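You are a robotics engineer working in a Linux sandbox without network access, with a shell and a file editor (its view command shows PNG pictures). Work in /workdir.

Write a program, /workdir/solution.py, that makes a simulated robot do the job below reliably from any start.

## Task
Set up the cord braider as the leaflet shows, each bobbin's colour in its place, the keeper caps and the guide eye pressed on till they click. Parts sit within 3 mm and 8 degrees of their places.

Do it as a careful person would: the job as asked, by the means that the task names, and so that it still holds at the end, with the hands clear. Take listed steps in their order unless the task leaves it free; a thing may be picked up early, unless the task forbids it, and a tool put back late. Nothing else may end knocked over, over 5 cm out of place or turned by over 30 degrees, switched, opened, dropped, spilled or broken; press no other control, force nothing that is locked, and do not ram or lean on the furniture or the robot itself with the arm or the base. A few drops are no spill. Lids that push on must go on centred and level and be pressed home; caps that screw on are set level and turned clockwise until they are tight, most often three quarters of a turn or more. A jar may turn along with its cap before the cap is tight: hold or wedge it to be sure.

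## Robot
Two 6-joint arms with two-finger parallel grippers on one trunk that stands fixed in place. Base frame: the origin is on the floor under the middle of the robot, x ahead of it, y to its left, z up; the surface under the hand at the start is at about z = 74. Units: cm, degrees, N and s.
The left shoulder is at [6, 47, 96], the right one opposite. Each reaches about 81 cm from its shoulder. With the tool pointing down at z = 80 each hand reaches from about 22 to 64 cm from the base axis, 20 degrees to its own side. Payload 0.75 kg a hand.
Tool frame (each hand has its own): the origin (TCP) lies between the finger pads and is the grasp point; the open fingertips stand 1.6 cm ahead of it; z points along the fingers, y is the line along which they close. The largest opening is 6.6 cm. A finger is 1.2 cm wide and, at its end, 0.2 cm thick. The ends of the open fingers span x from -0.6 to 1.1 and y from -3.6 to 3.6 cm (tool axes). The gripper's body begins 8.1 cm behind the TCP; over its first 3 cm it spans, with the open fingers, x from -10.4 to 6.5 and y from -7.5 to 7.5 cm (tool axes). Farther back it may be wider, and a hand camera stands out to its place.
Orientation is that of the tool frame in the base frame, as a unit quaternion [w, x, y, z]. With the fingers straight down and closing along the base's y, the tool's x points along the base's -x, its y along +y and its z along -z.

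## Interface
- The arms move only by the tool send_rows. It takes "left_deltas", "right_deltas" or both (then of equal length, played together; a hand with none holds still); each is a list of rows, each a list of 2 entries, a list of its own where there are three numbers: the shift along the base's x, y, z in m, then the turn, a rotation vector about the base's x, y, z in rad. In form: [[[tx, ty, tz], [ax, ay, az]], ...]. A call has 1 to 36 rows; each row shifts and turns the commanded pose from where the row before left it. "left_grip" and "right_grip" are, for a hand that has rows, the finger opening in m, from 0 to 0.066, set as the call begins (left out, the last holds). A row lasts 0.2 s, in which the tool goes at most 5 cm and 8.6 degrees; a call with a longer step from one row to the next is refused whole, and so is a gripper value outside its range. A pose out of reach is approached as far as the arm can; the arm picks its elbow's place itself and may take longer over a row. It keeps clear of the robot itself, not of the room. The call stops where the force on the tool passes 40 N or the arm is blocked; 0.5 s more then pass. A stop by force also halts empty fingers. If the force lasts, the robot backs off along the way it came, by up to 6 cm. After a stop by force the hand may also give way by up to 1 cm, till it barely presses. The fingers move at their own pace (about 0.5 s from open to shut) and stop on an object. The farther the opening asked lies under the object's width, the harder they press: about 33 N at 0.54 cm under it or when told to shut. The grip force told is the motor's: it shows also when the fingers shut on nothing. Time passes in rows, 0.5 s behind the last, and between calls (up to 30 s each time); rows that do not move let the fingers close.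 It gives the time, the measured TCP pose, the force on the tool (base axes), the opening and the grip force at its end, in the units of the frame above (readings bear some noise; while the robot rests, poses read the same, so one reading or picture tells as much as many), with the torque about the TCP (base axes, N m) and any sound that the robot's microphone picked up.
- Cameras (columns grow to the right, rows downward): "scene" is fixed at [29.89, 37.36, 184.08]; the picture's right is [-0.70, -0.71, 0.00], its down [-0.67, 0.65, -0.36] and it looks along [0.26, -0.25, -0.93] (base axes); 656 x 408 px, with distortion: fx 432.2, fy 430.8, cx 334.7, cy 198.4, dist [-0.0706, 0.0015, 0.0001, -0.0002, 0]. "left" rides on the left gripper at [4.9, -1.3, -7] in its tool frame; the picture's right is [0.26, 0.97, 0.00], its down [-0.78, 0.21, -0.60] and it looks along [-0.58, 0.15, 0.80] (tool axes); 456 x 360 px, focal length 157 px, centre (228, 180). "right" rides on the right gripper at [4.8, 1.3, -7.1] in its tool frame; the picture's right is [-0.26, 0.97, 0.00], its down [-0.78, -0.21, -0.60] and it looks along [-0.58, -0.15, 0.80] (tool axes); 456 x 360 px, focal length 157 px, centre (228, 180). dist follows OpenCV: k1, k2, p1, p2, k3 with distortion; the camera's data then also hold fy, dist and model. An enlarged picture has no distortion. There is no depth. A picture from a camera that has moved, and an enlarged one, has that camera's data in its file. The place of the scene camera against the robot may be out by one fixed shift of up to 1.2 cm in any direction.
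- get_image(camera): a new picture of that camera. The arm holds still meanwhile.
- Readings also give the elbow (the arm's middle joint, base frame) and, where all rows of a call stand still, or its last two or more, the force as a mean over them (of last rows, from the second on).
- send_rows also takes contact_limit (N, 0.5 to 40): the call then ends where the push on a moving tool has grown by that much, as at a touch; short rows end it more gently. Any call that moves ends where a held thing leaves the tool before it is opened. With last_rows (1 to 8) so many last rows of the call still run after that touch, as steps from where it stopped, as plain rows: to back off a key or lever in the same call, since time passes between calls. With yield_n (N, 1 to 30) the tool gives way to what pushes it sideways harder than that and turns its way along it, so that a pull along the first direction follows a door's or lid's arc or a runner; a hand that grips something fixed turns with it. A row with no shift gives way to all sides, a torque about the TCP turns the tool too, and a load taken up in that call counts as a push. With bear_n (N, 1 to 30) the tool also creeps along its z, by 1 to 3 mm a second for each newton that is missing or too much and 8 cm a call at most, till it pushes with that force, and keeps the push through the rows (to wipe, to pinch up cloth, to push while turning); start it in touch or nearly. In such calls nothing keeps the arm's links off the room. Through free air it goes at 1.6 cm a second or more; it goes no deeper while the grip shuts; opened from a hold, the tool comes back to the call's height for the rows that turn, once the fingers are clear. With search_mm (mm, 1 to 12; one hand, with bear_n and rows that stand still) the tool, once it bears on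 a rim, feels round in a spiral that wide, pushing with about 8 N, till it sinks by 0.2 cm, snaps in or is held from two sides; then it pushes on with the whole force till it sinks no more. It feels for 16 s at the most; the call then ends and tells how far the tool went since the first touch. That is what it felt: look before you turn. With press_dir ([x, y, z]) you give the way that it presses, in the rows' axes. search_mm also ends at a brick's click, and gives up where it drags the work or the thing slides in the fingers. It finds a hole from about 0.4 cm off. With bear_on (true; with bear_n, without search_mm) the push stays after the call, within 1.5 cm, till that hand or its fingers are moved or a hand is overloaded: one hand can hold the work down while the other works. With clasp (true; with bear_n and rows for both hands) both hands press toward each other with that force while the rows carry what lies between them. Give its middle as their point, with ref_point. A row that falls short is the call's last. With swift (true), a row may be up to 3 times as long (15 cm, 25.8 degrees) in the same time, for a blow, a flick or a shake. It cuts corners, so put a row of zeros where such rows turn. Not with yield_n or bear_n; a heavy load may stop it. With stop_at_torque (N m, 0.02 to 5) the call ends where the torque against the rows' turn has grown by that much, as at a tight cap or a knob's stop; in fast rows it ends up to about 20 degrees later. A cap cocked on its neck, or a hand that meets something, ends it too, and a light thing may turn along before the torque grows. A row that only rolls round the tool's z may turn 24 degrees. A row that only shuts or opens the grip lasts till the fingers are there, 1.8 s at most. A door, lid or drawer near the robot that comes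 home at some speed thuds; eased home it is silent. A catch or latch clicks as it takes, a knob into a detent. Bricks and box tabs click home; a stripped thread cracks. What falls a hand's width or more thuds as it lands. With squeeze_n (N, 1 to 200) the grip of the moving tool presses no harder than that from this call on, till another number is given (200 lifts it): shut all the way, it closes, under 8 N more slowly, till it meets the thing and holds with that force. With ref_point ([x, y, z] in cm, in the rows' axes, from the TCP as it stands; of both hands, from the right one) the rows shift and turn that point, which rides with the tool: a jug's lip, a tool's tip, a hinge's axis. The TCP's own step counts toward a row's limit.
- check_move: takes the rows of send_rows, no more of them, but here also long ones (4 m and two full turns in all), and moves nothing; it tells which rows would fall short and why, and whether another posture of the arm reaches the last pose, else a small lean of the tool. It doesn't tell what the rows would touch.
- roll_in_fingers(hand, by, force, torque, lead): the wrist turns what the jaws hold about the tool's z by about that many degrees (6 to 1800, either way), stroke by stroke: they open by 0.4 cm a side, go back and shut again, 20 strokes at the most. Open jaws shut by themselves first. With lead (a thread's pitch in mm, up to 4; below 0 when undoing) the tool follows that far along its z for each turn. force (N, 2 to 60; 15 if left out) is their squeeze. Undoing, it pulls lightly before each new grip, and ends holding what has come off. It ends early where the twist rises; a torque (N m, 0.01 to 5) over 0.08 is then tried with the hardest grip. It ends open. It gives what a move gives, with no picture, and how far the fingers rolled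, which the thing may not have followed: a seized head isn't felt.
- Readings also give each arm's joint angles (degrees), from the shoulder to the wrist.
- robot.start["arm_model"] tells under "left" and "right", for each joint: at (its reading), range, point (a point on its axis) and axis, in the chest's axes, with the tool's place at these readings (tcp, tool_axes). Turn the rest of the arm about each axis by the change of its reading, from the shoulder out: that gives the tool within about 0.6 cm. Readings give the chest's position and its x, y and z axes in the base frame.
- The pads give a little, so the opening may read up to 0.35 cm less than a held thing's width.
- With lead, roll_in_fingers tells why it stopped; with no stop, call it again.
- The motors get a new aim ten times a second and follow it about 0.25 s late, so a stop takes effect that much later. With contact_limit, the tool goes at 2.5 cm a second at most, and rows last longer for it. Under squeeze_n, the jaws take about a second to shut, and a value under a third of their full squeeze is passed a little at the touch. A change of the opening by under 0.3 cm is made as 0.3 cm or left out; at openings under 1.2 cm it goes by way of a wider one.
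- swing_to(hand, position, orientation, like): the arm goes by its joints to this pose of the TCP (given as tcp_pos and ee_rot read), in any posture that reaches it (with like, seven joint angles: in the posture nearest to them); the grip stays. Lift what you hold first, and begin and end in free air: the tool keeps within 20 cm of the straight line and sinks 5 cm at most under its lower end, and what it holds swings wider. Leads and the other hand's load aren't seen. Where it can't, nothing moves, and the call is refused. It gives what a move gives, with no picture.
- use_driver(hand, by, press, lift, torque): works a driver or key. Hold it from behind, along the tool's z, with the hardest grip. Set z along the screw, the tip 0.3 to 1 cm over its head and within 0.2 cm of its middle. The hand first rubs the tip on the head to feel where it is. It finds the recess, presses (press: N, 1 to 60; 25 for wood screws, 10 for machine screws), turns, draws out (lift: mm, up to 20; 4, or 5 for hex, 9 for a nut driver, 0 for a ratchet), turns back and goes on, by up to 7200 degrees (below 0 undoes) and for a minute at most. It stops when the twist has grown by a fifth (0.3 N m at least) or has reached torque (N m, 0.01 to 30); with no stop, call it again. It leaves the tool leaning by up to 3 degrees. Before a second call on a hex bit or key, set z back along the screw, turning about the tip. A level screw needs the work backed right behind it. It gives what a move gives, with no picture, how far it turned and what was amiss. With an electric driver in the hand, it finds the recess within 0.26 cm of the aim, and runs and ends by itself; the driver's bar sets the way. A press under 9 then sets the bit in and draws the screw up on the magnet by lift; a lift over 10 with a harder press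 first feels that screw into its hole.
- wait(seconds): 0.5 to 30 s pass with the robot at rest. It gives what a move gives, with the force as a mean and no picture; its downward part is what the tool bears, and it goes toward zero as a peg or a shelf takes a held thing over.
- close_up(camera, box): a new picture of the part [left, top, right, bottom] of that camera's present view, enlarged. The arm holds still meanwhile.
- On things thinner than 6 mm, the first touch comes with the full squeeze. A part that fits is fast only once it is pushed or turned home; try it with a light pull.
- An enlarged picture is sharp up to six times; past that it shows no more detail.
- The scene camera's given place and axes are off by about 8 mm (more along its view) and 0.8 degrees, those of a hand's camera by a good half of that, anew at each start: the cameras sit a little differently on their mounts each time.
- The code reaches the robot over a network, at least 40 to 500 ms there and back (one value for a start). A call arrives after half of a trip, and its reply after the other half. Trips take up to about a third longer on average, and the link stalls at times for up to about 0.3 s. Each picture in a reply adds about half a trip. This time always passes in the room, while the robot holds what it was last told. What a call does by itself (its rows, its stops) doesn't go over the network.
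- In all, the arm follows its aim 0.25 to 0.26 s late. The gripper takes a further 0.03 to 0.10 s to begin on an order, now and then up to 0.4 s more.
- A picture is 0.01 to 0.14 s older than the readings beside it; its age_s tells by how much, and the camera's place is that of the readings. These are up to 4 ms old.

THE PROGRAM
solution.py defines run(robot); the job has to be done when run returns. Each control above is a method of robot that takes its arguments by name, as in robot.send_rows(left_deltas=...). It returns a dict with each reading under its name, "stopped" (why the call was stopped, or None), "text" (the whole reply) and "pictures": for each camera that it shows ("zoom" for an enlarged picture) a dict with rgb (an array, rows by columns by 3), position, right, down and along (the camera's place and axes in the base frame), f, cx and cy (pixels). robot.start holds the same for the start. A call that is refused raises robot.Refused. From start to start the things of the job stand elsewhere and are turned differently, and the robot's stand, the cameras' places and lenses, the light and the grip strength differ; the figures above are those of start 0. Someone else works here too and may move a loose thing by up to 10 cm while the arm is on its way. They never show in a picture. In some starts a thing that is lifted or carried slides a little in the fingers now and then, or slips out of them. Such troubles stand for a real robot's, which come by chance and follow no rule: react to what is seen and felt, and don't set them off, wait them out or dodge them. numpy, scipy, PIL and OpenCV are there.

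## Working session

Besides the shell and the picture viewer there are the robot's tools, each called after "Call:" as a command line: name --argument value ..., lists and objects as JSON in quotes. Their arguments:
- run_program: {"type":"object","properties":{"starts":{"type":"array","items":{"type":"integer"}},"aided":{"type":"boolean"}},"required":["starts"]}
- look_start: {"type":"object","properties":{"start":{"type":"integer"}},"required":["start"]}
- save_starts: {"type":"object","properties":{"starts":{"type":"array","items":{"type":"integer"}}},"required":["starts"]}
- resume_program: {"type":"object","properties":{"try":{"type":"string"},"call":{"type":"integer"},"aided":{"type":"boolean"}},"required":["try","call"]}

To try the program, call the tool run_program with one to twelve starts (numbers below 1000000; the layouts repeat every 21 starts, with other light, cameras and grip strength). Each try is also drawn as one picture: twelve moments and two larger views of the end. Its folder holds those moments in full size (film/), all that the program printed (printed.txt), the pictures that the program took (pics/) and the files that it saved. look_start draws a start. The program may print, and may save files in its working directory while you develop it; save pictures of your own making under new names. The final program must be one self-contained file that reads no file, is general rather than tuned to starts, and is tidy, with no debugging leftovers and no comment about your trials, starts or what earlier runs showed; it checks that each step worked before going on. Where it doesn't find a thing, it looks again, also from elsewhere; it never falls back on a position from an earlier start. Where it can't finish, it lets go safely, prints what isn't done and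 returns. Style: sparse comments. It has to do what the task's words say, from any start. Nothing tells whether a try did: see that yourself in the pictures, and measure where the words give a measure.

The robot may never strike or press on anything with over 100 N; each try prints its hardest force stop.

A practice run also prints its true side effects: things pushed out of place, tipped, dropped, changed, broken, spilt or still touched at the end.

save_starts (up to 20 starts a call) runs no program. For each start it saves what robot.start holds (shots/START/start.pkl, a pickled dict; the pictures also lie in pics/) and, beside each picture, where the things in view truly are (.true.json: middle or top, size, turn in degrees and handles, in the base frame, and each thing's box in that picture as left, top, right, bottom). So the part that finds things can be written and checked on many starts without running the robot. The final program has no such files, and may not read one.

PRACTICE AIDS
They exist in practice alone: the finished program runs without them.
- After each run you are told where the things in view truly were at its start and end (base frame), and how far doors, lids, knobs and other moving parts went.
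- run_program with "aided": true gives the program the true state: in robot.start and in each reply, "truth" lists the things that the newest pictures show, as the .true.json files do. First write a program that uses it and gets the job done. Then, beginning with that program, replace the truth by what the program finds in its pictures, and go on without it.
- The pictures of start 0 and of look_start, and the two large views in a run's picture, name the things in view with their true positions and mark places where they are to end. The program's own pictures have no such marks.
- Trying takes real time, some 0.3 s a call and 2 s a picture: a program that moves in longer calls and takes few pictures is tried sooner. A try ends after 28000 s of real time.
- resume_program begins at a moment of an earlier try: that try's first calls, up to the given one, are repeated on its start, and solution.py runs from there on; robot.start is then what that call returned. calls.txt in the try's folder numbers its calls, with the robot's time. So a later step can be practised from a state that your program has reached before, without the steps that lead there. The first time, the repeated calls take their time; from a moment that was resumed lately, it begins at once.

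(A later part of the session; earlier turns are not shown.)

View /workdir/runs/035_start225/film.png

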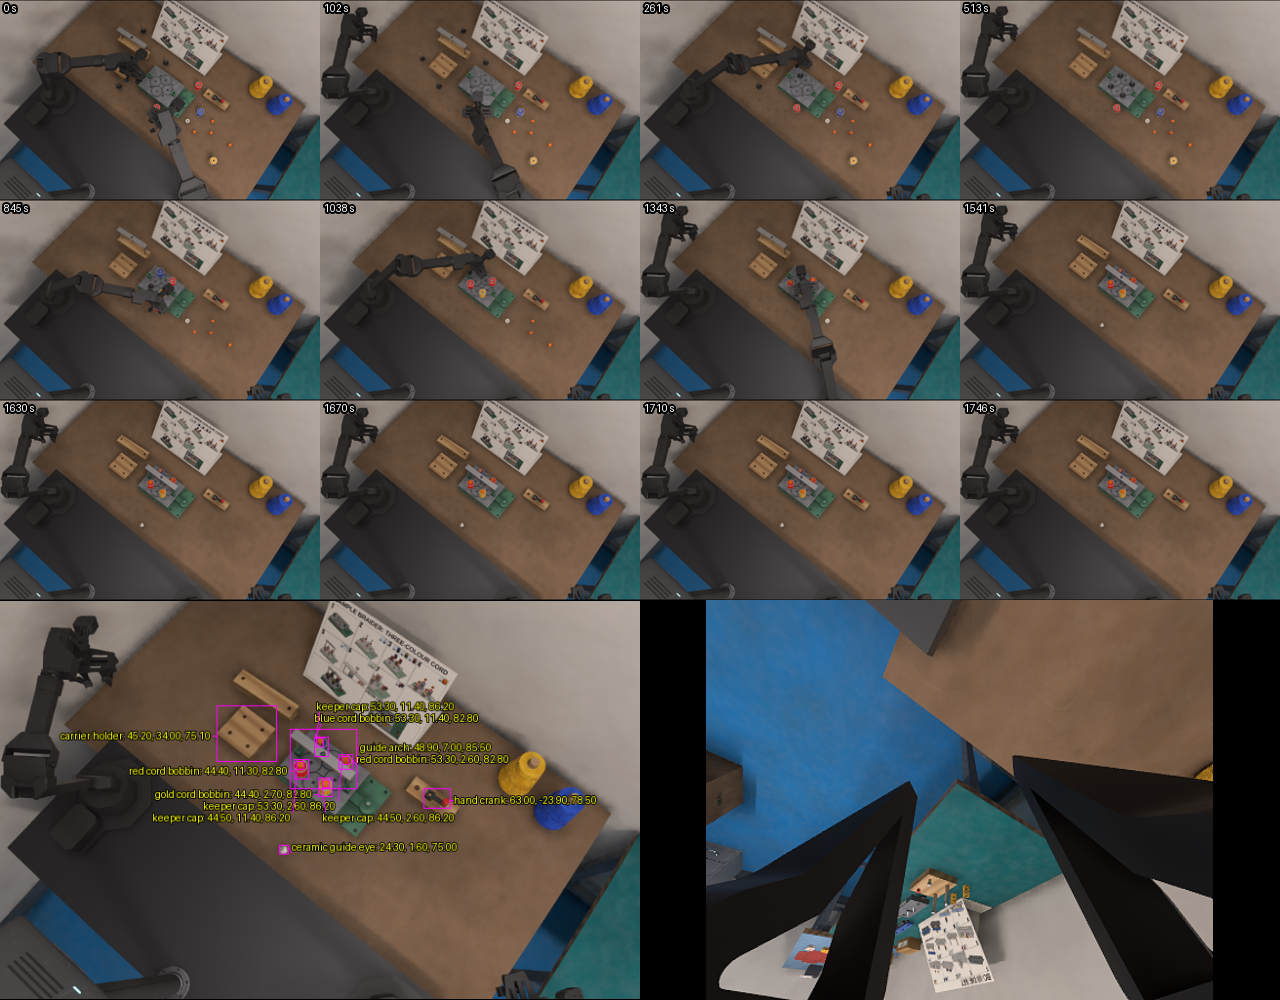

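View /workdir/runs/035_start229/film.png

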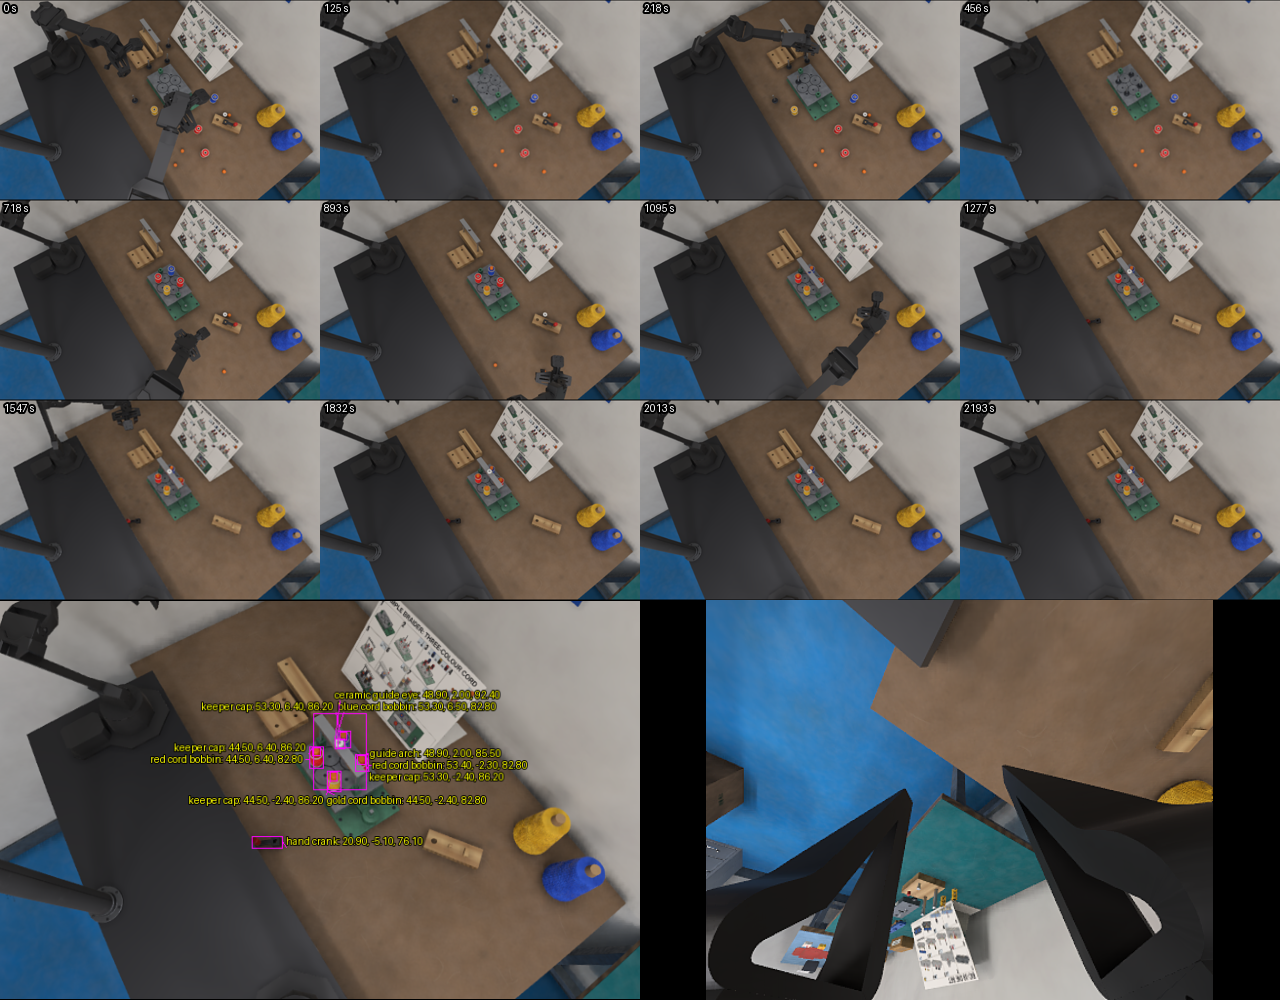

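```bash
cd /workdir && cat src/i_cell.py src/k_job.py
```

```text
# ---------------------------------------------------------------- moving about and looking

class Workcell:
    """The arms, the cameras and what they have found.

    The world's frame is the one in which the fixed camera sees the deck level and at its known height.
    """

    def __init__(self, robot):
        self.link = Link(robot)
        self.arms = [Arm(self.link, "left"), Arm(self.link, "right")]
        self.lens = View(robot.start["pictures"]["scene"])
        self.base, self.things, self.fitted, self.strays = None, [], {}, set()
        self.parking = {arm: self.parking_poses(arm) for arm in self.arms}

    def parking_poses(self, arm):
        """A pose to the side and one farther back, which comes first if it hides less from the fixed camera."""
        cells = level_grid(24, 72, -40, 40, TABLE, 2).reshape(-1, 3)
        poses = [pose(arm.shoulder + 24 * rot(a * EZ)[:, 0] + 9 * EZ, hand_axes(a, 0))
                 for a in arm.side * np.radians([38, 110])]
        side, back = (self.lens.shows(cells, placed(arm.limbs(arm.joints(T)))).mean() for T in poses)
        return poses[::-1] if back > side + 0.04 else poses

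    def other(self, arm):
        return self.arms[arm is self.arms[0]]

    def stand(self):
        return Thing(STAND, pose(np.mean([arm.x[SHOULDER] for arm in self.arms], 0)))

    def around(self, arm):
        """What the arm has to keep clear of."""
        return self.things + [self.stand()] + self.other(arm).limbs()

    def overhead(self):
        """The fixed camera, with the robot before it."""
        lens, body = copy.copy(self.lens), [self.stand()] + [limb for arm in self.arms for limb in arm.limbs()]
        lens.blockers = [(t.shape, inv(lens.T) @ t.T) for t in body]
        return lens

    def overview(self, points=None, margin=0.0):
        return self.link.view("scene", self.overhead(), points, margin)

    def travel(self, arm, goal, settle=True):
        """Takes the arm to these joint angles by a free way."""
        if not np.isfinite(goal).all():
            raise Trouble("a pose is out of the %s arm's reach" % arm.name)
        path = [arm.aim]
        for corner in free_way(arm, goal, self.around(arm)):
            path += arm.ramp(corner, start=path[-1]) + [corner]
        (arm.settle if settle else arm.send)(path[1:])

    def park(self, *arms):
        for arm in arms:
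            if norm(offset(self.parking[arm][0], arm.tool())[:3]) > 4:
                self.travel(arm, arm.joints(self.parking[arm][0]), settle=False)

    def vantages(self, arm, target, distances, floor=TABLE):
        """Joint angles at which the hand's camera sees the target past the fingertips, at one of the distances."""
        azimuth, lean, far = np.reshape(np.meshgrid(np.arange(0, 360, 10), np.arange(-10, 60, 6), distances), (3, -1))
        R, M = hand_axes(azimuth * DEG, lean * DEG), arm.mount()
        T = pose(target - (R @ unit(M[:3, 2] - 0.25 * M[:3, 1])) * far[:, None] - R @ M[:3, 3], R)
        q = arm.joints(T[arm.reaches(T) & (T[:, 2, 3] > floor)])
        q = q[posture_cost(q) < 2.5]
        return q[room(arm, q, OPEN, self.around(arm)) > 2.5] if len(q) else q

    def find_base(self):
        patch, sigma = base_patch(self.overview()), spread([1.5, 1.5, 1.2, 1, 1, 5])
        view = self.overview(patch + box_corners((-20, -22, 0), (20, 22, 3)))
        guess = max(base_guesses(view, patch), key=lambda T: locate(BASE, T, view, sigma, 10).share)
        view = self.overview(apply(guess, [(x, y, 0) for x in (-9, 9) for y in (-18, 11)]), 1.5)
        fit = refine(BASE, locate(BASE, guess, view, sigma, 20).T, [view], sigma, 4, prior=guess)
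        if fit.share < 0.5:
            for poses in self.parking.values():
                poses.reverse()
            raise Trouble("the base does not show")
        eye = self.lens.T[:3, 3]
        level = pose(eye, swing(fit.T[:3, 2], EZ)) @ pose(-eye)
        level[2, 3] += DECK - (level @ fit.T)[2, 3]
        self.lens.T = level @ self.lens.T
        self.base = Thing(BASE, level @ fit.T)
        self.things = [self.base]

    def survey(self, places=()):
        """Looks for the missing things with the fixed camera, and returns its picture."""
        view = self.link.mosaic("scene", self.overhead(), level_grid(18, 80, -66, 62, TABLE, 3).reshape(-1, 3))
        if not any(t.shape is LEAFLET for t in self.things):
            self.things += find_leaflet(view, self.base.T)
        find_missing(view, self.things, places, self.strays)
        shown(view, self.things)  #D
        return view

    def look_at(self, arms, points, distances, floor, slope):
        """Brings a hand to where its camera sees the most of the points, best along that downward slope."""
        middle, options = points.mean(0), []
        near = placed(t for t in self.things if t.distance(middle) < 20)
        for arm in arms:
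            q = self.vantages(arm, middle, distances, floor)
            for one in q[::len(q) // 50 + 1]:
                lens = arm.lens(one)
                ray = middle - lens.T[:3, 3]
                worth = lens.shows(points, near).mean() - norm(ray) / 100 - 0.3 * abs(unit(ray)[2] + slope)
                options.append((worth, arm, one))
        _, arm, q = max(options, key=lambda option: option[0], default=[None] * 3)
        if arm:
            self.travel(arm, q)
        return arm

    def inspect(self, points, places=()):
        """Looks for the missing things round the points with a hand's camera."""
        arm = self.look_at(self.arms, points, (22, 27, 33, 42), 91, 1.0)
        if not arm:
            return None
        view = self.link.mosaic(arm.name, arm.lens(), np.vstack([points + d for d in box_corners([-4] * 3, [4] * 3)]))
        region = np.clip(np.c_[points.min(0) - 10, points.max(0) + 10][:2], *np.reshape(TABLE_TOP, (2, 2)).T[..., None])
        find_missing(view, self.things, places, self.strays, region.ravel())
        shown(view, self.things)  #D
        self.park(arm)
        return view

    def search(self, view, places):
        """Looks from the hands wherever the view does not show bare table, small patches first, till all is found."""
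        cells = level_grid(21, 77, -65, 61, TABLE + 0.6, 1.5).reshape(-1, 3)
        cells = cells[np.min([norm(cells - arm.shoulder) for arm in self.arms], 0) < 79]
        for leaflet in (t for t in self.things if t.shape is LEAFLET):
            cells = cells[leaflet.distance(cells + 1.5 * EZ * np.arange(20)[:, None, None]).min(0) > 1]
        for _ in range(10):
            cells[np.min([t.distance(cells) for t in self.things if not t.loose], 0) < 0.55, 2] += 0.5
        paints = np.bitwise_or.reduce([0] + [paint for kind in missing(self.things) for paint in kind.paints])
        hidden = ~view.shows(cells, placed(self.things))
        painted = view.tints(view.project(cells[None]))[0] & paints > 0
        alone = np.array([1 - (painted | hidden)[norm(cells - cell) < 4].mean() for cell in cells])
        weights = np.where(hidden, 1.0, painted * (1 + 40 * alone ** 4) + 0.05)
        for _ in range(12):
            weights *= np.min([t.distance(cells) for t in self.things], 0) > 0.5
            if not missing(self.things) or not weights.any():
                return
            middle = cells[np.argmax([weights @ (norm(cells - cell) < 7) * (w > 0) for cell, w in zip(cells, weights)])]
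            near = (norm(cells - middle) < 12) & (weights > 0)
            view = self.inspect(cells[near & (weights >= weights[near].mean() / 2)], places)
            weights[near] *= 0.5 * ~view.shows(cells[near], placed(self.things)) if view else 0

    def forget_moved(self):
        """Forgets and returns the unfitted things that the fixed camera no longer sees where they were."""
        view, gone = self.overview(), []
        for thing in (t for t in self.things if t.kind and t not in self.fitted.values()):
            _, bare, visible = likeness(view, thing, self.things)
            if bare * visible > 0.5:
                zoom = self.overview(thing.box(), 2)
                fit = locate(thing.shape, thing.T, zoom, spread([0.6, 0.6, 0.2, 1, 1, 3]), int(zoom.scale(thing.T)))
                note("  moved?", thing.kind.name, thing.T[:3, 3], bare, visible, fit.share)  #D
                gone += [thing] * (fit.share < 0.55)
        self.things = [t for t in self.things if t not in gone]
        return gone

    def sight_fingers(self, arm, least):
        """Corrects the camera's place on the hand from a picture of the fingers."""
        T, shape = arm.tool(), copy.copy(fingers(arm.gap))
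        view = arm.view(apply(T, [(x, y, z) for x, z in ((0, 1.6), (1, -1)) for y in (-3.6, 3.6)]), 1.2)
        view.blockers, shape.hulls = [], []
        guesses = [pose(d * view.T[:3, 2]) @ T for d in np.arange(-9, 10) * 0.3]
        fit = locate(shape, guesses, view, spread([0.7] * 3 + [0.3] * 3, T), 45, tries=12)
        note(" fingers %.2f" % fit.share)  #D
        if fit.share > least:
            H = np.zeros((6, 21))
            H[:, MOUNT] = arm.sensitivity(fit.T[:3, 3])[:, MOUNT]
            arm.learn(H, fit, T)
        return fit.share > least

    def sight_base(self, arm, view=None):
        """Corrects the arm's calibration from a picture of the base."""
        B, H = self.base.T, arm.sensitivity(self.base.T[:3, 3])
        doubt = H @ arm.P @ H.T
        error = np.sqrt(np.diag(doubt)[:3].max())
        view = view or arm.view(apply(B, [(x, y, 0) for x in (-9, 9) for y in (-17, 11)]), 1 + error)
        reach = int(np.clip(3 * error * view.scale(B), 9, 70))
        fit = locate(BASE, B, view, 2 * doubt + 100 * FIT_FLOOR, reach, occluders(view, self.base, self.things))
        note(" base %.2f %d" % (fit.share, fit.count), offset(fit.T, B) / SCALE)  #D
        good = fit.share > 0.55 and fit.count > 60
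        if good:
            arm.learn(arm.sensitivity(fit.T[:3, 3]), fit, B)
        return good

    def calibrate(self, arm):
        used, seen, fingers_seen = [], 0, False
        for distances in ((34, 38), (26, 30, 34), (22, 26, 30), (22, 26, 30), (30, 38), (30, 38)):
            q = self.vantages(arm, self.base.T[:3, 3], distances, 92 if seen else 96)
            if len(q) and not (seen >= 3 and fingers_seen):
                novelty = np.min([norm((q - u) * [2, 2, 2, 1, 1, 0.5]) for u in used], 0) if used else 0
                used.append(q[np.argmax(novelty - 0.3 * posture_cost(q))])
                self.travel(arm, used[-1])
                fingers_seen = fingers_seen or self.sight_fingers(arm, 0.985 - 0.04 * len(used))
                seen += self.sight_base(arm)
        if not seen:
            raise Trouble("the %s hand's camera does not find the base" % arm.name)
        arm.calibrated = True
        self.park(arm)

    def sight(self, arm, thing, T, doubt):
        """Where the hand's camera finds the thing, within doubt of the pose T; None if it does not."""
        view = arm.view(apply(T, thing.shape.bounds()), doubt + 0.5)
        ahead = unit((T[:3, 3] - view.T[:3, 3]) * [1, 1, 0])
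        guesses = [pose(d * ahead) @ T for d in np.arange(-int(doubt), int(doubt) + 1)]
        tilt = 3 if not thing.upright() else 0.05 if thing.kind is ARCH else 1
        shift = pose(T[:3, 3] - thing.T[:3, 3])
        others = [(shape, shift @ P) for shape, P in occluders(view, thing, self.things)]
        sigma = spread([doubt, doubt, 0.4, tilt, tilt, 5])
        fit = locate(thing.shape, guesses, view, sigma, int(max(doubt * view.scale(T), 10)), others)
        own = likeness(view, part(thing.kind, fit.T), [t for t in self.things if t is not thing])[0]
        note(" sight #%d %.2f %d own %.2f" % (len(DEBUG), fit.share, fit.count, own), offset(fit.T, T) / SCALE)  #D
        DEBUG.append((view, [(thing.shape, fit.T)]))  #D
        return fit.T if fit.share > 0.5 and own > 0.4 else None

    def sight_held(self, arm):
        """Finds how the part now sits in the fingers. The arch's bar hides its legs, so their tilt is left as it is."""
        shape, T = arm.held.shape, arm.tool()
        view = arm.view(apply(T @ arm.hold, shape.bounds()), 0.8)
        view.blockers.pop()
        tilt = 0.05 if arm.held.kind is ARCH else 2
        sigma = spread([0.3, 0.1, 0.3, tilt, 5, tilt], T @ pose(PAD), T @ arm.hold)
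        others = occluders(view, Thing(shape, T @ arm.hold), self.things)
        fit = locate(shape, T @ arm.hold, view, sigma, 16, others)
        if fit.share < 0.8:
            swings = T @ pose(PAD) @ np.array([turn(a * DEG * EY) for a in range(-40, 41, 4)]) @ pose(-PAD) @ arm.hold
            slides = [raised(swings, -drop) for drop in np.arange(5) / 2]
            slipped = max(locate(shape, slides, view, 2 * sigma, 15, others, 10),
                          locate(shape, swings[4:-4:2], view, 4 * sigma, 80, others, 6), key=lambda f: f.share)
            fit = slipped if slipped.share > np.clip(0.75, fit.share + 0.05, fit.share + 0.15) else fit
        note(" held #%d %.2f %d" % (len(DEBUG), fit.share, fit.count), offset(inv(T) @ fit.T, arm.hold) / SCALE, "gap", arm.gap)  #D
        DEBUG.append((view, [(shape, fit.T)]))  #D
        if fit.share > 0.5:
            arm.hold = inv(T) @ fit.T
        return fit.share > 0.5

    def sight_legs(self, arm, observer):
        """Finds the legs of the held arch with the other hand's camera."""
        self.sight_base(observer)
        arch = Thing(ARCH.shape, arm.tool() @ arm.hold)
        view = observer.view(arch.box(), 1)
        others = occluders(view, arch, self.things) + [(fingers(arm.gap), arm.tool())]
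        bar = arch.T @ pose(EYE_SEAT)
        guesses = [bar @ turn(a * DEG * EX) @ inv(pose(EYE_SEAT)) for a in range(-4, 5, 2)]
        sigma = spread([0.15, 0.15, 0.15, 2, 0.7, 0.7], bar, arch.T)
        fit = max((refine(arch.shape, T, [view], sigma, 6, others, arch.T) for T in guesses), key=lambda f: f.share)
        note(" legs #%d %.2f %d" % (len(DEBUG), fit.share, fit.count), offset(fit.T, arch.T) / SCALE)  #D
        DEBUG.append((view, [(arch.shape, fit.T)]))  #D
        if fit.share > 0.5:
            arm.hold = inv(arm.tool()) @ fit.T


# ---------------------------------------------------------------- the job

COLOURS = "blue", "red", "red", "gold"
FAIR, PATIENCE, MOST_MOVES = 30, 6, 70


def leaflet_steps(B):
    """The places of the parts on the base at B, step by step."""
    return [[part(CARRIER, B @ pose((*hole, -1.6)), 1.6) for hole in HOLES],
            [part(BOBBINS[colour], B @ pose((*hole, 1.6)), 6.3) for hole, colour in zip(HOLES, COLOURS)],
            [part(CAP, B @ pose((*hole, 6.8)), 1.1) for hole in HOLES],
            [part(ARCH, B @ pose((0, 0, 0.1), rot(-np.pi / 2 * EZ)), 3.0)],
            [part(EYE, B @ pose((0, 0, 0.1)) @ pose(EYE_SEAT), 0.8)],
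            [part(CRANK, B @ pose((0, -16.4, -0.65), rot(np.pi * EZ)), 2.2)]]


class Job(Handler):
    def __init__(self, robot):
        super().__init__(robot)
        self.steps, self.bound_for = [], []

    def open_steps(self):
        return list(filter(None, ([goal for goal in step if goal not in self.fitted] for step in self.steps)))

    def parts_for(self, goals):
        return [t for t in self.things if t not in self.fitted.values() and any(t.kind is g.kind for g in goals)]

    def near_base(self, goals):
        return [t for t in self.parts_for(goals) if not t.sunk and self.base.distance(t.T[:3, 3]) < 16]

    def vacant(self, place, things):
        """Whether none of the things is in the way of a part at this place."""
        return all(t.distance(place.spots()).min() > 0 for t in things
                   if not place.sunk or t.loose and t not in self.fitted.values())

    def table(self, place, things):
        """The cost of handling the part at this place, by arm, turn and grasp."""
        kind = place.kind
        T = (place.T @ kind.turns[:, None] @ kind.grasps).reshape(-1, 4, 4)
        costs = [self.costs(arm, T, kind.opening, place, things).reshape(len(kind.turns), -1) for arm in self.arms]
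        return np.array(costs) + kind.cost + kind.fitting_cost * (place.snaps() or place in self.steps[-1])

    def spare_places(self, thing, more_rests=()):
        """Where the part can wait for a new grasp."""
        kind, things = thing.kind, [t for t in self.things if t is not thing]
        places = [goal for goal in self.steps[0] if kind is CARRIER and goal not in self.fitted]
        rests = kind.rests[:1] if kind.turned and kind is not CARRIER else []
        if kind is CRANK:
            rests += [turn(a * DEG * EZ) @ kind.rests[0] for a in range(0, 360, 30)]
        if kind is not ARCH and not thing.upright():
            lying = [T for T in kind.rests if abs(T[2, 2]) < 0.3 and T[2, 1] * thing.T[2, 1] >= -kind.turned]
            rests += [turn(a * DEG * EZ) @ T for T in lying for a in range(0, 360, 60)]
        rests += more_rests
        X = level_grid(26, 46, -30, 31, TABLE, 1.5).reshape(-1, 3)
        clear = np.min([t.distance(X + 0.8 * EZ) for t in things], 0)
        far = np.max([norm((X - arm.shoulder)[:, :2]) for arm in self.arms], 0)
        cost = np.maximum(far, 57) - 3 * np.minimum(clear, 8) + np.where(clear < 3.5, np.inf, 0)
        for _ in range(3 if len(rests) < 2 else 2):
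            if np.isfinite(cost.min()):
                spot = X[cost.argmin()]
                places += [part(kind, pose(spot - apply(T, kind.spots).mean(0) * [1, 1, 0]) @ T) for T in rests]
                cost[norm(X - spot) < 7] = np.inf
        return places

    def route(self, thing, goal=None, without=None):
        """The cost and the moves that bring the part to the goal, or else out of the way."""
        things = [t for t in self.things if t is not thing and t is not without]

        def table(place):
            return self.table(place, things) + (3 * (not place.upright()) if self.vacant(place, things) else np.inf)

        places = [thing] + [goal] * bool(goal)
        tables = [self.table(thing, things)] + [table(place) for place in places[1:]]
        if not goal or best_move(*tables)[0] > 12 + tables[0].min() + tables[1].min():
            places += [place for place in self.spare_places(thing) if place is not goal]
            tables += [table(place) for place in places[len(tables):]]
        ends = [1] if goal else [i for i, p in enumerate(places) if not p.sunk and norm((p.T - thing.T)[:2, 3]) > 5]
        cost, moves = best_route(tables, ends) if ends else (np.inf, [])
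        return cost, thing, [(self.arms[arm], k, grasp, places[place]) for arm, k, grasp, place in moves]

    def rake(self, thing):
        """Frees a part that no hand can get at with a carrier or a bobbin; whether a way was found to do so."""
        things = [t for t in self.things if t is not thing]
        for length, azimuth in itertools.product((7, 10, 13, 16), range(0, 360, 20)):
            way = rot(azimuth * DEG * EZ)[:, 0]
            track = [part(thing.kind, pose((0, 0, 0.2) + d * way) @ thing.T) for d in range(1, length + 1)]
            if all(self.vacant(place, things) for place in track) and self.table(track[-3], things).min() < FAIR / 2:
                for tool in self.parts_for(self.steps[0]) + self.parts_for(self.steps[1]):
                    start, end = (behind(place, tool.kind, way) for place in (thing, track[-1]))
                    if tool is not thing and self.vacant(start, things):
                        pushing = np.maximum(*(self.table(p, things).min(1, keepdims=True) for p in (start, end)))
                        cost, (arm, k, grasp) = best_move(self.table(tool, self.things), pushing)
                        if cost < FAIR:
                            arm, self.bound_for = self.arms[arm], []
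                            note("rake", arm.name, tool.kind.name, cost, length, azimuth)  #D
                            self.take(arm, tool, k, grasp)
                            self.lift(arm)
                            self.shove(arm, thing, track[-1].T[:3, 3])
                            self.set_down(arm)
                            return True
        return False

    def rescue(self, steps):
        """A route out of the way for a part that would be walled in by the time its turn comes."""
        for i, goals in enumerate(steps):
            then = [t for t in self.things if t not in self.parts_for(sum(steps[:i], []))] + sum(steps[:i + 1], [])
            for thing in self.near_base(goals):
                later = self.table(thing, then).min()
                if later > 16 and self.table(thing, self.things).min() < later - 6:
                    if (route := self.route(thing))[0] < 10 + later:
                        return route
        return None

    def next_route(self, goals):
        """The route for the part that would be hardest to fit later, or for one that stands in its way."""
        parts = self.parts_for(goals)
        if not parts:
            raise Trouble("the %s is not to be found" % goals[0].kind.name)
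        rest = [t for t in self.things if t not in parts]

        def direct(extra):
            here, there = ([self.table(p, rest + extra) for p in places] for places in (parts, goals))
            return np.array([[0 if started(t, g) else min(best_move(a, b)[0], 60) if t.kind is g.kind else 1000
                              for t, a in zip(parts, here)] for g, b in zip(goals, there)])

        now, later = direct([]), direct(goals)
        pairs = sorted(zip(*linear_sum_assignment(now)), key=lambda pair: -later[pair] - now[pair])
        pairs = [pair for pair in dict.fromkeys(pairs + list(np.ndindex(now.shape))) if now[pair] < 1000]
        routes = []
        for i, j in pairs:
            routes.append(self.route(parts[j], goals[i]))
            if routes[-1][0] < FAIR:
                return routes[-1]
        best = min(routes, key=lambda route: route[0])
        for (i, j), blocker in itertools.product(pairs[:len(goals)], self.parts_for(sum(self.open_steps(), []))):
            if blocker is not parts[j] and min(blocker.distance(p.T[:3, 3]) for p in (parts[j], goals[i])) < 14:
                if self.route(parts[j], goals[i], blocker)[0] < min(best[0] - 12, 2 * FAIR):
                    if (aside := self.route(blocker))[0] < best[0]:
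                        return aside
        if not np.isfinite(best[0]):
            raise Trouble("no hand can bring the %s to its place" % goals[0].kind.name)
        return best

    def move(self, thing, moves):
        self.bound_for = [moves[-1][-1]]
        for arm, k, grasp, place in moves:
            kind = thing.kind
            note(arm.name, kind.name, thing.T[:3, 3], "->", place.T[:3, 3], "lean %.0f" % (angle((thing.T @ kind.turns[k] @ kind.grasps[grasp])[:3, 2], -EZ) / DEG), "t", self.link.time)  #D
            self.take(arm, thing, k, grasp)
            if started(thing, place):
                goal = aligned(place, arm.hold, arm.tool())
            else:
                self.lift(arm)
                goal = self.bring(arm, place)
            if not self.leave(arm, place, goal):
                raise Trouble("the %s is not home" % kind.name)
        self.enlist(thing, place)

    def enlist(self, thing, place):
        if any(place in step for step in self.steps):
            self.fitted[place] = thing

    def back_off(self, arm):
        """Raises the hand out of whatever it is in or near."""
        height = 2.5 + (arm.held.kind.size / 2 if arm.held else 1.5)
        if room(arm, arm.q[None], arm.gap, self.around(arm), bool(arm.held))[0] < 2:
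            arm.settle(arm.ramp(within_reach(arm, raised(arm.tool(), min(height, 8))), 1.5))

    def set_down(self, arm):
        """Leaves the held part where it was to go, at a spare place, where it came from, or else the way it hangs."""
        thing, origin = arm.held, copy.copy(arm.held)
        places = self.bound_for + sorted(self.spare_places(origin) + [origin], key=lambda place: not place.upright())
        for place in places + self.spare_places(origin, [thing.kind.resting(arm.tool() @ arm.hold)]):
            if arm.held and self.vacant(place, self.things):
                try:
                    if self.leave(arm, place, self.bring(arm, place)):
                        self.enlist(thing, place)
                except Trouble as trouble:
                    self.regain(trouble)

    def regain(self, trouble):
        print("Setback: %s." % trouble)
        note("TROUBLE", trouble, "t", self.link.time)  #D
        self.failures += [self.attempt] * (self.attempt is not None)
        self.attempt = None
        for arm in self.arms:
            if isinstance(trouble, Lost) and arm.held:
                self.strays.add(arm.held.kind)
                arm.held = None
                arm.grip(arm.opening)
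            self.back_off(arm)

    def clear_hands(self):
        for arm in self.arms:
            if arm.held:
                self.set_down(arm)
            if arm.held:
                raise Trouble("there is nowhere to leave the %s" % arm.held.kind.name)
        self.park(*self.arms)

    def take_stock(self):
        """Brings what is known of the things up to date."""
        self.clear_hands()
        for arm in self.arms:
            arm.anchor()
        if self.base is None:
            self.find_base()
            self.steps = leaflet_steps(self.base.T)
        self.forget_moved()
        known, places = list(self.things), sum(self.open_steps()[:1], [])
        view = self.survey(places) if missing(self.things) else None
        for arm in self.arms:
            if not arm.calibrated:
                self.calibrate(arm)
        # What seems not to stand upright is believed only if the hands' cameras find it too, or find nothing better.
        doubtful = [t for t in self.things if t.loose and t not in known and not t.upright()]
        for thing in doubtful:
            self.things.remove(thing)
            self.inspect(thing.spots())
        if missing(self.things):
            self.search(view, places)
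        for thing in doubtful:
            if thing.kind in missing(self.things) and self.vacant(thing, self.things):
                self.things.append(thing)
        self.strays.update(kind for kind in missing(self.things) if kind.loose)

    def check(self):
        """Forgets the fitted parts whose colours the fixed camera does not see in their places."""
        self.park(*self.arms)
        view = self.overview(np.vstack([t.box() for t in self.fitted.values()]), 1)
        for goal, thing in list(self.fitted.items()):
            own, _, visible = likeness(view, thing, self.things)
            note("check", thing.kind.name, "%.2f %.2f" % (own, visible))  #D
            if visible > 0.4 and own < 0.3:
                self.things.remove(self.fitted.pop(goal))
        if self.open_steps():
            raise Trouble("the %s is no longer in its place" % self.open_steps()[0][0].kind.name)

    def assemble(self):
        for _ in range(MOST_MOVES):
            checkpoint(self)  #D
            if not (steps := self.open_steps()):
                return self.check()
            fixed = [t for t in self.things if not t.loose or t in self.fitted.values()]
            if any(self.table(t, fixed).min() > FAIR and self.rake(t) for t in self.near_base(sum(steps, []))):
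                continue
            cost, thing, moves = self.rescue(steps) or self.next_route(steps[0])
            note("cost %.1f" % cost)  #D
            self.move(thing, moves)
        raise Trouble("the moves do not bring the job on")

    def finish(self):
        """Does the job, starting afresh after each trouble; returns the last trouble if it cannot be done."""
        trouble, stuck_at = None, []
        while stuck_at.count(len(self.fitted)) < PATIENCE:
            try:
                if trouble:
                    self.regain(trouble)
                self.take_stock()
                return self.assemble()
            except (Trouble, np.linalg.LinAlgError) as latest:
                trouble = latest
                stuck_at.append(len(self.fitted))
        with contextlib.suppress(Trouble):
            self.regain(trouble)
            self.clear_hands()
        return trouble


def run(robot):
    job = Job(robot)
    trouble = job.finish()
    if trouble:
        left = [goal.kind.name for step in job.open_steps() for goal in step] or ["everything"]
        print("Stopped: %s. Not done: %s." % (trouble, ", ".join(left)))
    else:
        print("The braider is set up.")
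```

```bash
cd /workdir && cat src/j_skill.py src/h_plan.py
```

```text
# ---------------------------------------------------------------- taking, fitting and pressing

STIFFNESS = np.array([160, 190, 600, 15, 75, 10]) * 100.0
SECOND_TRIES = 0.15 * np.array([(0, 0, 0), (0, 0, 0), (0, 0, 0), (1, 0, 0), (-1, 0, 0), (0, 1, 0), (0, -1, 0)])


def aligned(place, hold, near):
    """The tool pose, near the given one, that puts a part held like this at the place."""
    if not place.kind.turned:
        return max(place.T @ place.kind.turns @ inv(hold), key=lambda T: np.trace(T[:3, :3].T @ near[:3, :3]))
    R = swing(near[:3, :3] @ hold[:3, 2], place.T[:3, 2]) @ near[:3, :3]
    return pose(place.T[:3, 3] - R @ hold[:3, 3], R)


def misfit(T, place):
    """How far a part at T is beside and above the place, and by how many degrees it is turned from it."""
    turned = angle(T[:3, 2], place.T[:3, 2])
    if not place.kind.turned:
        turned = min(norm(rotvec(inv(T) @ P)) for P in place.T @ place.kind.turns)
    return norm((T - place.T)[:2, 3]), (T - place.T)[2, 3], turned / DEG


def started(thing, place):
    """Whether the part already sits on or in its place, though maybe not home."""
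    beside, above, turned = misfit(thing.T, place)
    return thing.kind is place.kind and beside < 0.5 and turned < 7 and above < place.sunk - 0.2


def behind(thing, kind, way):
    """The place from which the foot of an upright part of that kind can push the thing along the way."""
    points = apply(thing.T, thing.kind.points)
    foot = np.r_[thing.spots().mean(0)[:2], points[:, 2].min() + 0.35]
    back = next(d for d in itertools.count(1.1, 0.1) if kind.shape.distance(points - foot + d * way).min() > 0.05)
    return part(kind, pose(foot - (back + 0.6) * way))


class Handler(Workcell):
    """Moves one part at a time."""

    def __init__(self, robot):
        super().__init__(robot)
        self.attempt, self.failures = None, []

    def costs(self, arm, T, openings, place, things):
        """The handling costs of the tool poses, raised near those at which something went wrong before."""
        cost = handling_costs(arm, T, openings, place, [t for t in things if t is not place] + [self.stand()])
        for P in (P for who, P in self.failures if who is arm):
            cost += 6 * (norm((T - P)[:, :3, 3]) < 3) * ((T[:, :3, :3] * P[:3, :3]).sum((1, 2)) > 2.85)
        return cost

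    def refind(self, arm, thing, T, doubt):
        seen = self.sight(arm, thing, T, doubt)
        if seen is None:
            self.things.remove(thing)
            raise Trouble("the %s is not where it was" % thing.kind.name)
        return seen

    def take(self, arm, thing, k, grip):
        """Closes the fingers on the part, with that one of its grips in the k-th of its turns."""
        grasp, width = thing.kind.turns[k] @ thing.kind.grasps[grip], thing.kind.width[grip]
        arm.opening, seen = thing.kind.opening[grip], thing.T
        margin = (arm.opening - width) / 2
        self.park(self.other(arm))
        arm.grip(arm.opening)
        self.attempt = arm, seen @ grasp
        self.travel(arm, within_reach(arm, raised(seen @ grasp, 6)))
        for doubt, height, within in ((2.2, 2.5, 0.5), (0.6, 0.8, 0.3), (0.4, 0, 0.14)):
            if height > 2 and (gone := self.forget_moved()):
                self.attempt = None
                raise Trouble("the %s has been moved" % gone[0].kind.name)
            seen = self.refind(arm, thing, seen, doubt)
            arm.go(raised(seen @ grasp, height), min(within, margin / 2), wiggle=height > 2 or margin > 0.6)
        note(" at grasp", offset(arm.tool(), seen @ grasp) / SCALE)  #D
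        hold = inv(arm.tool()) @ seen
        hold[1, 3] = inv(grasp)[1, 3]
        thing.T = seen
        self.things.remove(thing)
        arm.grip(0)
        note(" gap", arm.gap, width)  #D
        if not -0.55 < arm.gap - width < 0.3:
            arm.grip(arm.opening)
            raise Trouble("the fingers did not close on the %s" % thing.kind.name)
        arm.held, arm.hold, self.link.clicked = thing, hold, False

    def lift(self, arm):
        """Raises the part, first drawing it out from under whatever overhangs it."""
        T, ways = arm.tool(), [d * rot(a * DEG * EZ)[:, 0] for d in (0, 1, 2) for a in range(0, 360, 30)]
        if not arm.held.sunk:
            points = apply(T @ arm.hold, arm.held.kind.points)
            swept = np.vstack([points + h * EZ for h in np.arange(1, 5, 0.5)])
            clear = clearance(np.array(ways)[:, None] + swept, np.zeros(len(swept)), self.things, 0.7)
            way = ways[np.argmax(clear - 0.25 * norm(ways))]
            if way.any():
                note(" draw out", way, clear[0], clear.max())  #D
                arm.creep(T := pose(way + 0.2 * EZ) @ T)
        arm.creep(raised(T, arm.held.sunk + 2.5))
        if not self.sight_held(arm) and not self.sight_held(arm):
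            raise Trouble("the %s does not show in the fingers" % arm.held.kind.name)

    def carry(self, arm, place):
        """Takes the held part to above the place, and returns the tool pose at which it would be home."""
        T = place.T @ place.kind.turns @ inv(arm.hold)
        cost = self.costs(arm, T, arm.opening, place, self.things)
        if not np.isfinite(cost.min()):
            raise Trouble("the %s cannot be brought to its place as it is held" % place.kind.name)
        goal = T[cost.argmin()]
        self.attempt = arm, goal
        self.travel(arm, arm.joints(raised(goal, place.sunk + 2.3)))
        return goal

    def line_up(self, arm, place, goal, observer):
        """Hovers over the place till the pictures agree, and returns the tool pose at which the part is home."""
        for _ in range(4):
            if place.sunk:
                self.sight_base(arm)
            aim = copy.copy(place)
            if place.kind is EYE and place.sunk:
                arch = next(t for t in self.things if t.kind is ARCH)
                seen = self.sight(arm, arch, arch.T, 0.5)
                if seen is None:
                    raise Trouble("the arch does not show")
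                aim.T = seen @ pose(EYE_SEAT)
            if not self.sight_held(arm) and place.sunk:
                raise Trouble("the %s does not show in the fingers" % place.kind.name)
            if observer:
                self.sight_legs(arm, observer)
            goal = aligned(aim, arm.hold, goal)
            miss = offset(raised(goal, place.sunk + 2), arm.tool())
            if norm(miss[3:]) > 9 * DEG:
                goal = self.carry(arm, place)
            else:
                arm.settle(arm.line(raised(goal, place.sunk + 2)))
            if norm(miss[:2]) < 0.5 and norm(miss[3:]) < 2 * DEG:
                break
        return goal

    def enter(self, arm, goal, depth):
        """Eases the part down; whether it has gone in, or has stopped on the rim."""
        for height in (1.4, 0.9, 0.5, 0.3, 0.3):
            arm.creep(raised(goal, depth + height))
            state("creep", arm, goal)  #D
            if height < 0.6 and norm(offset(arm.tool(), goal)[:2]) < 0.12:
                break
        for _ in range(3):
            arm.creep(raised(goal, max(depth - 1.0, -0.3)), 0.5)
            state("enter", arm, goal)  #D
            if not depth or offset(arm.tool(), goal)[2] < max(depth - 0.6, 0.62 * depth):
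                return True
            if arm.force[2] > 6:
                break
        return False

    def press(self, arm, goal, snaps):
        """Pushes straight down, harder and harder, till the part clicks or, if it has no catch, is home."""
        start, J, trim = arm.aim.copy(), jacobian(arm.q), 0
        for force in np.arange(3, 64, 3):
            trim = trim + 0.5 * np.linalg.solve(J, offset(goal, arm.tool()) * [1, 1, 0, 1, 1, 1])
            arm.send([start - force * J[2] / STIFFNESS + trim] * 3)
            state("press %d" % force, arm, goal)  #D
            home = self.link.clicked if snaps else offset(arm.tool(), goal)[2] < 0.15
            if home or arm.force[2] > (33 if snaps else 14):
                break
        arm.send(arm.ramp(start, 1.0))

    def bring(self, arm, place):
        """Carries the held part to the place and starts it in; returns the tool pose at which it is home."""
        self.park(self.other(arm))
        goal, observer = self.carry(arm, place), None
        if place.kind is ARCH:
            legs = apply(arm.tool() @ arm.hold, [(x, 0, z) for x in (-9, 9) for z in range(-1, 11)])
            observer = self.look_at([self.other(arm)], legs, (20, 24, 28, 33, 38, 45), TABLE, 0.4)
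        for shift in SECOND_TRIES:
            goal = pose(shift) @ self.line_up(arm, place, goal, observer)
            if self.enter(arm, goal, place.sunk):
                return goal
            arm.settle(arm.line(raised(goal, place.sunk + 2)))
        raise Trouble("the %s does not go in" % place.kind.name)

    def seat(self, arm, place, goal):
        """Pushes the part home and eases off. The arch has play in its sockets and is drawn upright by its eye."""
        arm.follow(raised(goal, -0.5))
        state("home", arm, goal)  #D
        if place.snaps() and not self.link.clicked or offset(arm.tool(), goal)[2] > 0.3 and place.sunk:
            self.press(arm, goal, place.snaps())
        arm.follow(raised(goal, 0.2))
        state("relaxed", arm, goal)  #D
        if place.kind is EYE and place.sunk:
            arm.go(raised(aligned(place, arm.hold, goal), 0.1), 0.08, wiggle=False)
            state("upright", arm, aligned(place, arm.hold, goal))  #D

    def leave(self, arm, place, goal):
        """Seats the part and lets go, whatever happens meanwhile; whether it then sits as it should."""
        thing, snaps = arm.held, place.snaps()
        with contextlib.suppress(Trouble):
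            self.seat(arm, place, goal)
        wide = thing.kind.opening.max()
        if room(arm, arm.q[None], wide, self.things)[0] > 0.8:
            arm.opening = wide
        thing.T, thing.sunk, arm.held = place.T, place.sunk, None
        self.things.append(thing)
        arm.grip(arm.opening)
        arm.settle(arm.line(raised(arm.tool(), min(place.sunk + 2.5, 4))))
        if place.sunk:
            self.sight_base(arm)
        if place.kind is EYE and place.sunk: self.sight(arm, thing, place.T, 0.6)  #D
        if snaps and self.link.clicked:
            return True
        seen = self.refind(arm, thing, place.T, 0.6)
        beside, above, turned = misfit(seen, place)
        if place.sunk and beside < 0.7 and above < 0.3 and turned < 4.5:
            return not snaps
        thing.T = seen
        return not place.sunk

    def shove(self, arm, thing, target):
        """Pushes the thing toward the target, in short strokes, with the foot of the held part."""
        for _ in range(10):
            self.carry(arm, behind(thing, arm.held.kind, unit(target - thing.T[:3, 3])))
            thing.T = self.refind(arm, thing, thing.T, 1.5)
            way = (target - thing.T[:3, 3]) * [1, 1, 0]
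            note(" shove", thing.T[:3, 3], way)  #D
            if norm(way) < 1.5:
                break
            goal = self.bring(arm, behind(thing, arm.held.kind, unit(way)))
            arm.creep(pose(2.6 * unit(way)) @ goal)
            state("pushed", arm, goal)  #D
            thing.T = pose(1.8 * unit(way)) @ thing.T
            arm.creep(raised(pose(2 * unit(way)) @ goal, 2.5))


# ---------------------------------------------------------------- grasps, ways and routes

def clearance(X, slack, things, limit=3.0):
    """How near each set of points X[i] comes to the table or a thing. A point's slack is added, but not at a touch."""
    def eased(distance, slack):
        return np.minimum(distance + slack, 4 * distance)

    best = np.minimum(eased(X[..., 2] - TABLE, slack).min(1), limit)
    boxes = [t.box() for t in things]
    i, j = np.nonzero(X[..., 2] + slack < max(b[:, 2].max() for b in boxes) + limit)
    X, slack = X[i, j], slack[j]
    columns = X.T.copy()
    for thing, box in zip(things, boxes):
        lo, hi = box.min(0) - limit, box.max(0) + limit
        near = np.flatnonzero((columns[1] > lo[1]) & (columns[1] < hi[1]) & (columns[2] < hi[2] - slack))
        near = near[(columns[0, near] > lo[0]) & (columns[0, near] < hi[0])]
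        np.minimum.at(best, i[near], eased(thing.distance(X[near]), slack[near]))
    return best


def room(arm, q, gap, things, loaded=False):
    """The clearance of the hand and forearm at each set of joint angles; the fingertips need less of it."""
    gap, half = np.broadcast_to(gap, len(q)), len(q) // 2
    if half > 200:
        return np.r_[room(arm, q[:half], gap[:half], things, loaded), room(arm, q[half:], gap[half:], things, loaded)]
    T = arm.tool(q)
    hand = apply(T, HAND_POINTS) + np.outer(gap, JAW_SIDES)[..., None] * T[:, None, :3, 1]
    forearm = np.linspace(T[:, :3, 3] - HAND * T[:, :3, 2], elbow(*arm.chain(q)), 8, axis=1)
    load = apply(T @ arm.hold, arm.held.kind.points) if loaded else hand[:, :0]
    slack = np.r_[np.interp(HAND_POINTS[:, 2], [-7, 0], [0, 0.9]), [-3.0] * 8, [0.3] * load.shape[1]]
    return clearance(np.concatenate([hand, forearm, load], 1), slack, things)


def posture_cost(q):
    _, lift, bend, twist, wrist, roll = (q / DEG).T
    over = np.stack([lift - 64, 45 - bend, 37 - bend, 28 - wrist, np.abs(twist) - 35, np.abs(roll) - 45], 1)
    return np.square(np.maximum(over, 0) / [2, 10, 1.8, 12, 60, 100]).sum(1)


def handling_costs(arm, T, openings, thing, things):
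    """The cost of taking or leaving the thing, as it lies, with the tool at each of the poses T."""
    cost, openings = np.full(len(T), np.inf), np.resize(openings, len(T))
    high, cant = raised(T, thing.sunk + 2.5), T[:, 2, 1] * thing.kind.turned
    lean = angle(T[:, :3, 2], -EZ) / DEG
    too_flat = np.maximum(lean - 66, 0) * (thing.sunk > 0)
    k = np.flatnonzero(arm.reaches(T) & arm.reaches(high) & (np.abs(cant) < 0.36) & (too_flat < 10))
    k = k[apply(T[k], BODY_POINTS[::7])[..., 2].min(1) > TABLE]
    if len(k):
        q, above = arm.joints(T[k]), arm.joints(high[k])
        clear = np.minimum(room(arm, q, openings[k], things + [thing]), room(arm, above, openings[k], things))
        fair_lean, fair_cant = (14, 0.05) if thing.snaps() else (22 if thing.sunk else 30, 0.15)
        awkward = (lean[k] / fair_lean) ** 2 + (cant[k] / fair_cant) ** 2 + too_flat[k] ** 2
        tight = 12 * np.maximum(1.2 - clear, 0) ** 2 + 0.3 * (3 - clear) + np.where(clear < -0.5, np.inf, 0)
        cost[k] = np.maximum(posture_cost(q), posture_cost(above)) + awkward + tight
    return cost


def best_move(here, there):
    """The cost of the best move between places with these tables of costs by arm, turn and grasp, and its index."""
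    total = here + there.min(1, keepdims=True)
    return total.min() + 5, np.unravel_index(total.argmin(), total.shape)


def best_route(tables, ends):
    """The cheapest series of moves (arm, turn, grasp, place) from the first place to one of the ends, and its cost."""
    moves = [[best_move(here, there) for there in tables] for here in tables]
    costs, before = dijkstra(np.array([[m[0] for m in row] for row in moves]), indices=0, return_predecessors=True)
    place = min(ends, key=lambda end: costs[end])
    cost, route = costs[place], []
    while before[place] >= 0:
        route.insert(0, (*moves[before[place]][place][1], place))
        place = before[place]
    return cost, route


def within_reach(arm, T):
    """Joint angles for the tool poses, each drawn toward the shoulder as far as is needed."""
    d = T[..., :3, 3] - HAND * T[..., :3, 2] - arm.chain()[0]
    excess = np.maximum(norm(d[..., :2]) - np.sqrt(np.maximum(59.5 ** 2 - d[..., 2] ** 2, 0)), 0)
    return np.clip(arm.joints(pose(-unit(d * [1, 1, 0]) * excess[..., None]) @ T), JOINT_LOW, JOINT_HIGH)


def free_way(arm, goal, things):
    """Corner points, in joint angles, of a short and high way to the goal: a lazily checked road map."""
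    ends, loaded, rng = np.array([arm.aim, goal]), arm.held is not None, np.random.default_rng(0)
    tools, at_ends = arm.tool(ends), room(arm, ends, arm.gap, things, loaded)
    hang = apply(arm.hold, arm.held.kind.points)[:, 2].max() if loaded else 1.6

    def lack(q):
        away = norm(arm.tool(q)[:, None, :3, 3] - tools[:, :3, 3])
        return np.minimum((at_ends - 0.25 + 0.1 * away).min(1), 2.5) - room(arm, q, arm.gap, things, loaded)

    poses, lacks = [raised(T, h) for T in tools for h in (3, 6, 10, 14, 19, 25)], {}
    for extra, allowed in ((0, 0), (40, 0), (60, 0.3), (0, 0.9)):
        poses += [nudged(raised(tools[i % 2], rng.uniform(3, 26)), rng.normal(0, [5, 7, 1, 0.2, 0.2, 0.4]))
                  for i in range(extra)]
        nodes = np.vstack([ends, np.nan_to_num(within_reach(arm, np.array(poses)))])
        tips, usable = arm.tool(nodes)[:, :3, 3], lack(nodes) <= allowed
        low = np.maximum(89 + hang - tips[:, 2], 0)
        steps = np.abs(nodes - nodes[:, None]) @ [45, 45, 35, 15, 15, 8]
        cost = (3 + 0.3 * steps + norm((tips - tips[:, None])[..., :2]) * (1 + 0.25 * (low + low[:, None])))
        cost *= usable & usable[:, None]
        while (before := dijkstra(cost, indices=1, return_predecessors=True)[1])[0] >= 0:
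            way = [0]
            while way[-1] != 1:
                way.append(before[way[-1]])
            for i, j in zip(way, way[1:]):
                if (i, j) not in lacks:
                    lacks[i, j] = lacks[j, i] = lack(np.linspace(nodes[i], nodes[j], int(steps[i, j] / 1.5) + 2)).max()
                if lacks[i, j] > allowed:
                    cost[i, j] = cost[j, i] = 0
                    break
            else:
                return nodes[way[1:]]
    raise Trouble("no free way for the %s hand" % arm.name)
```

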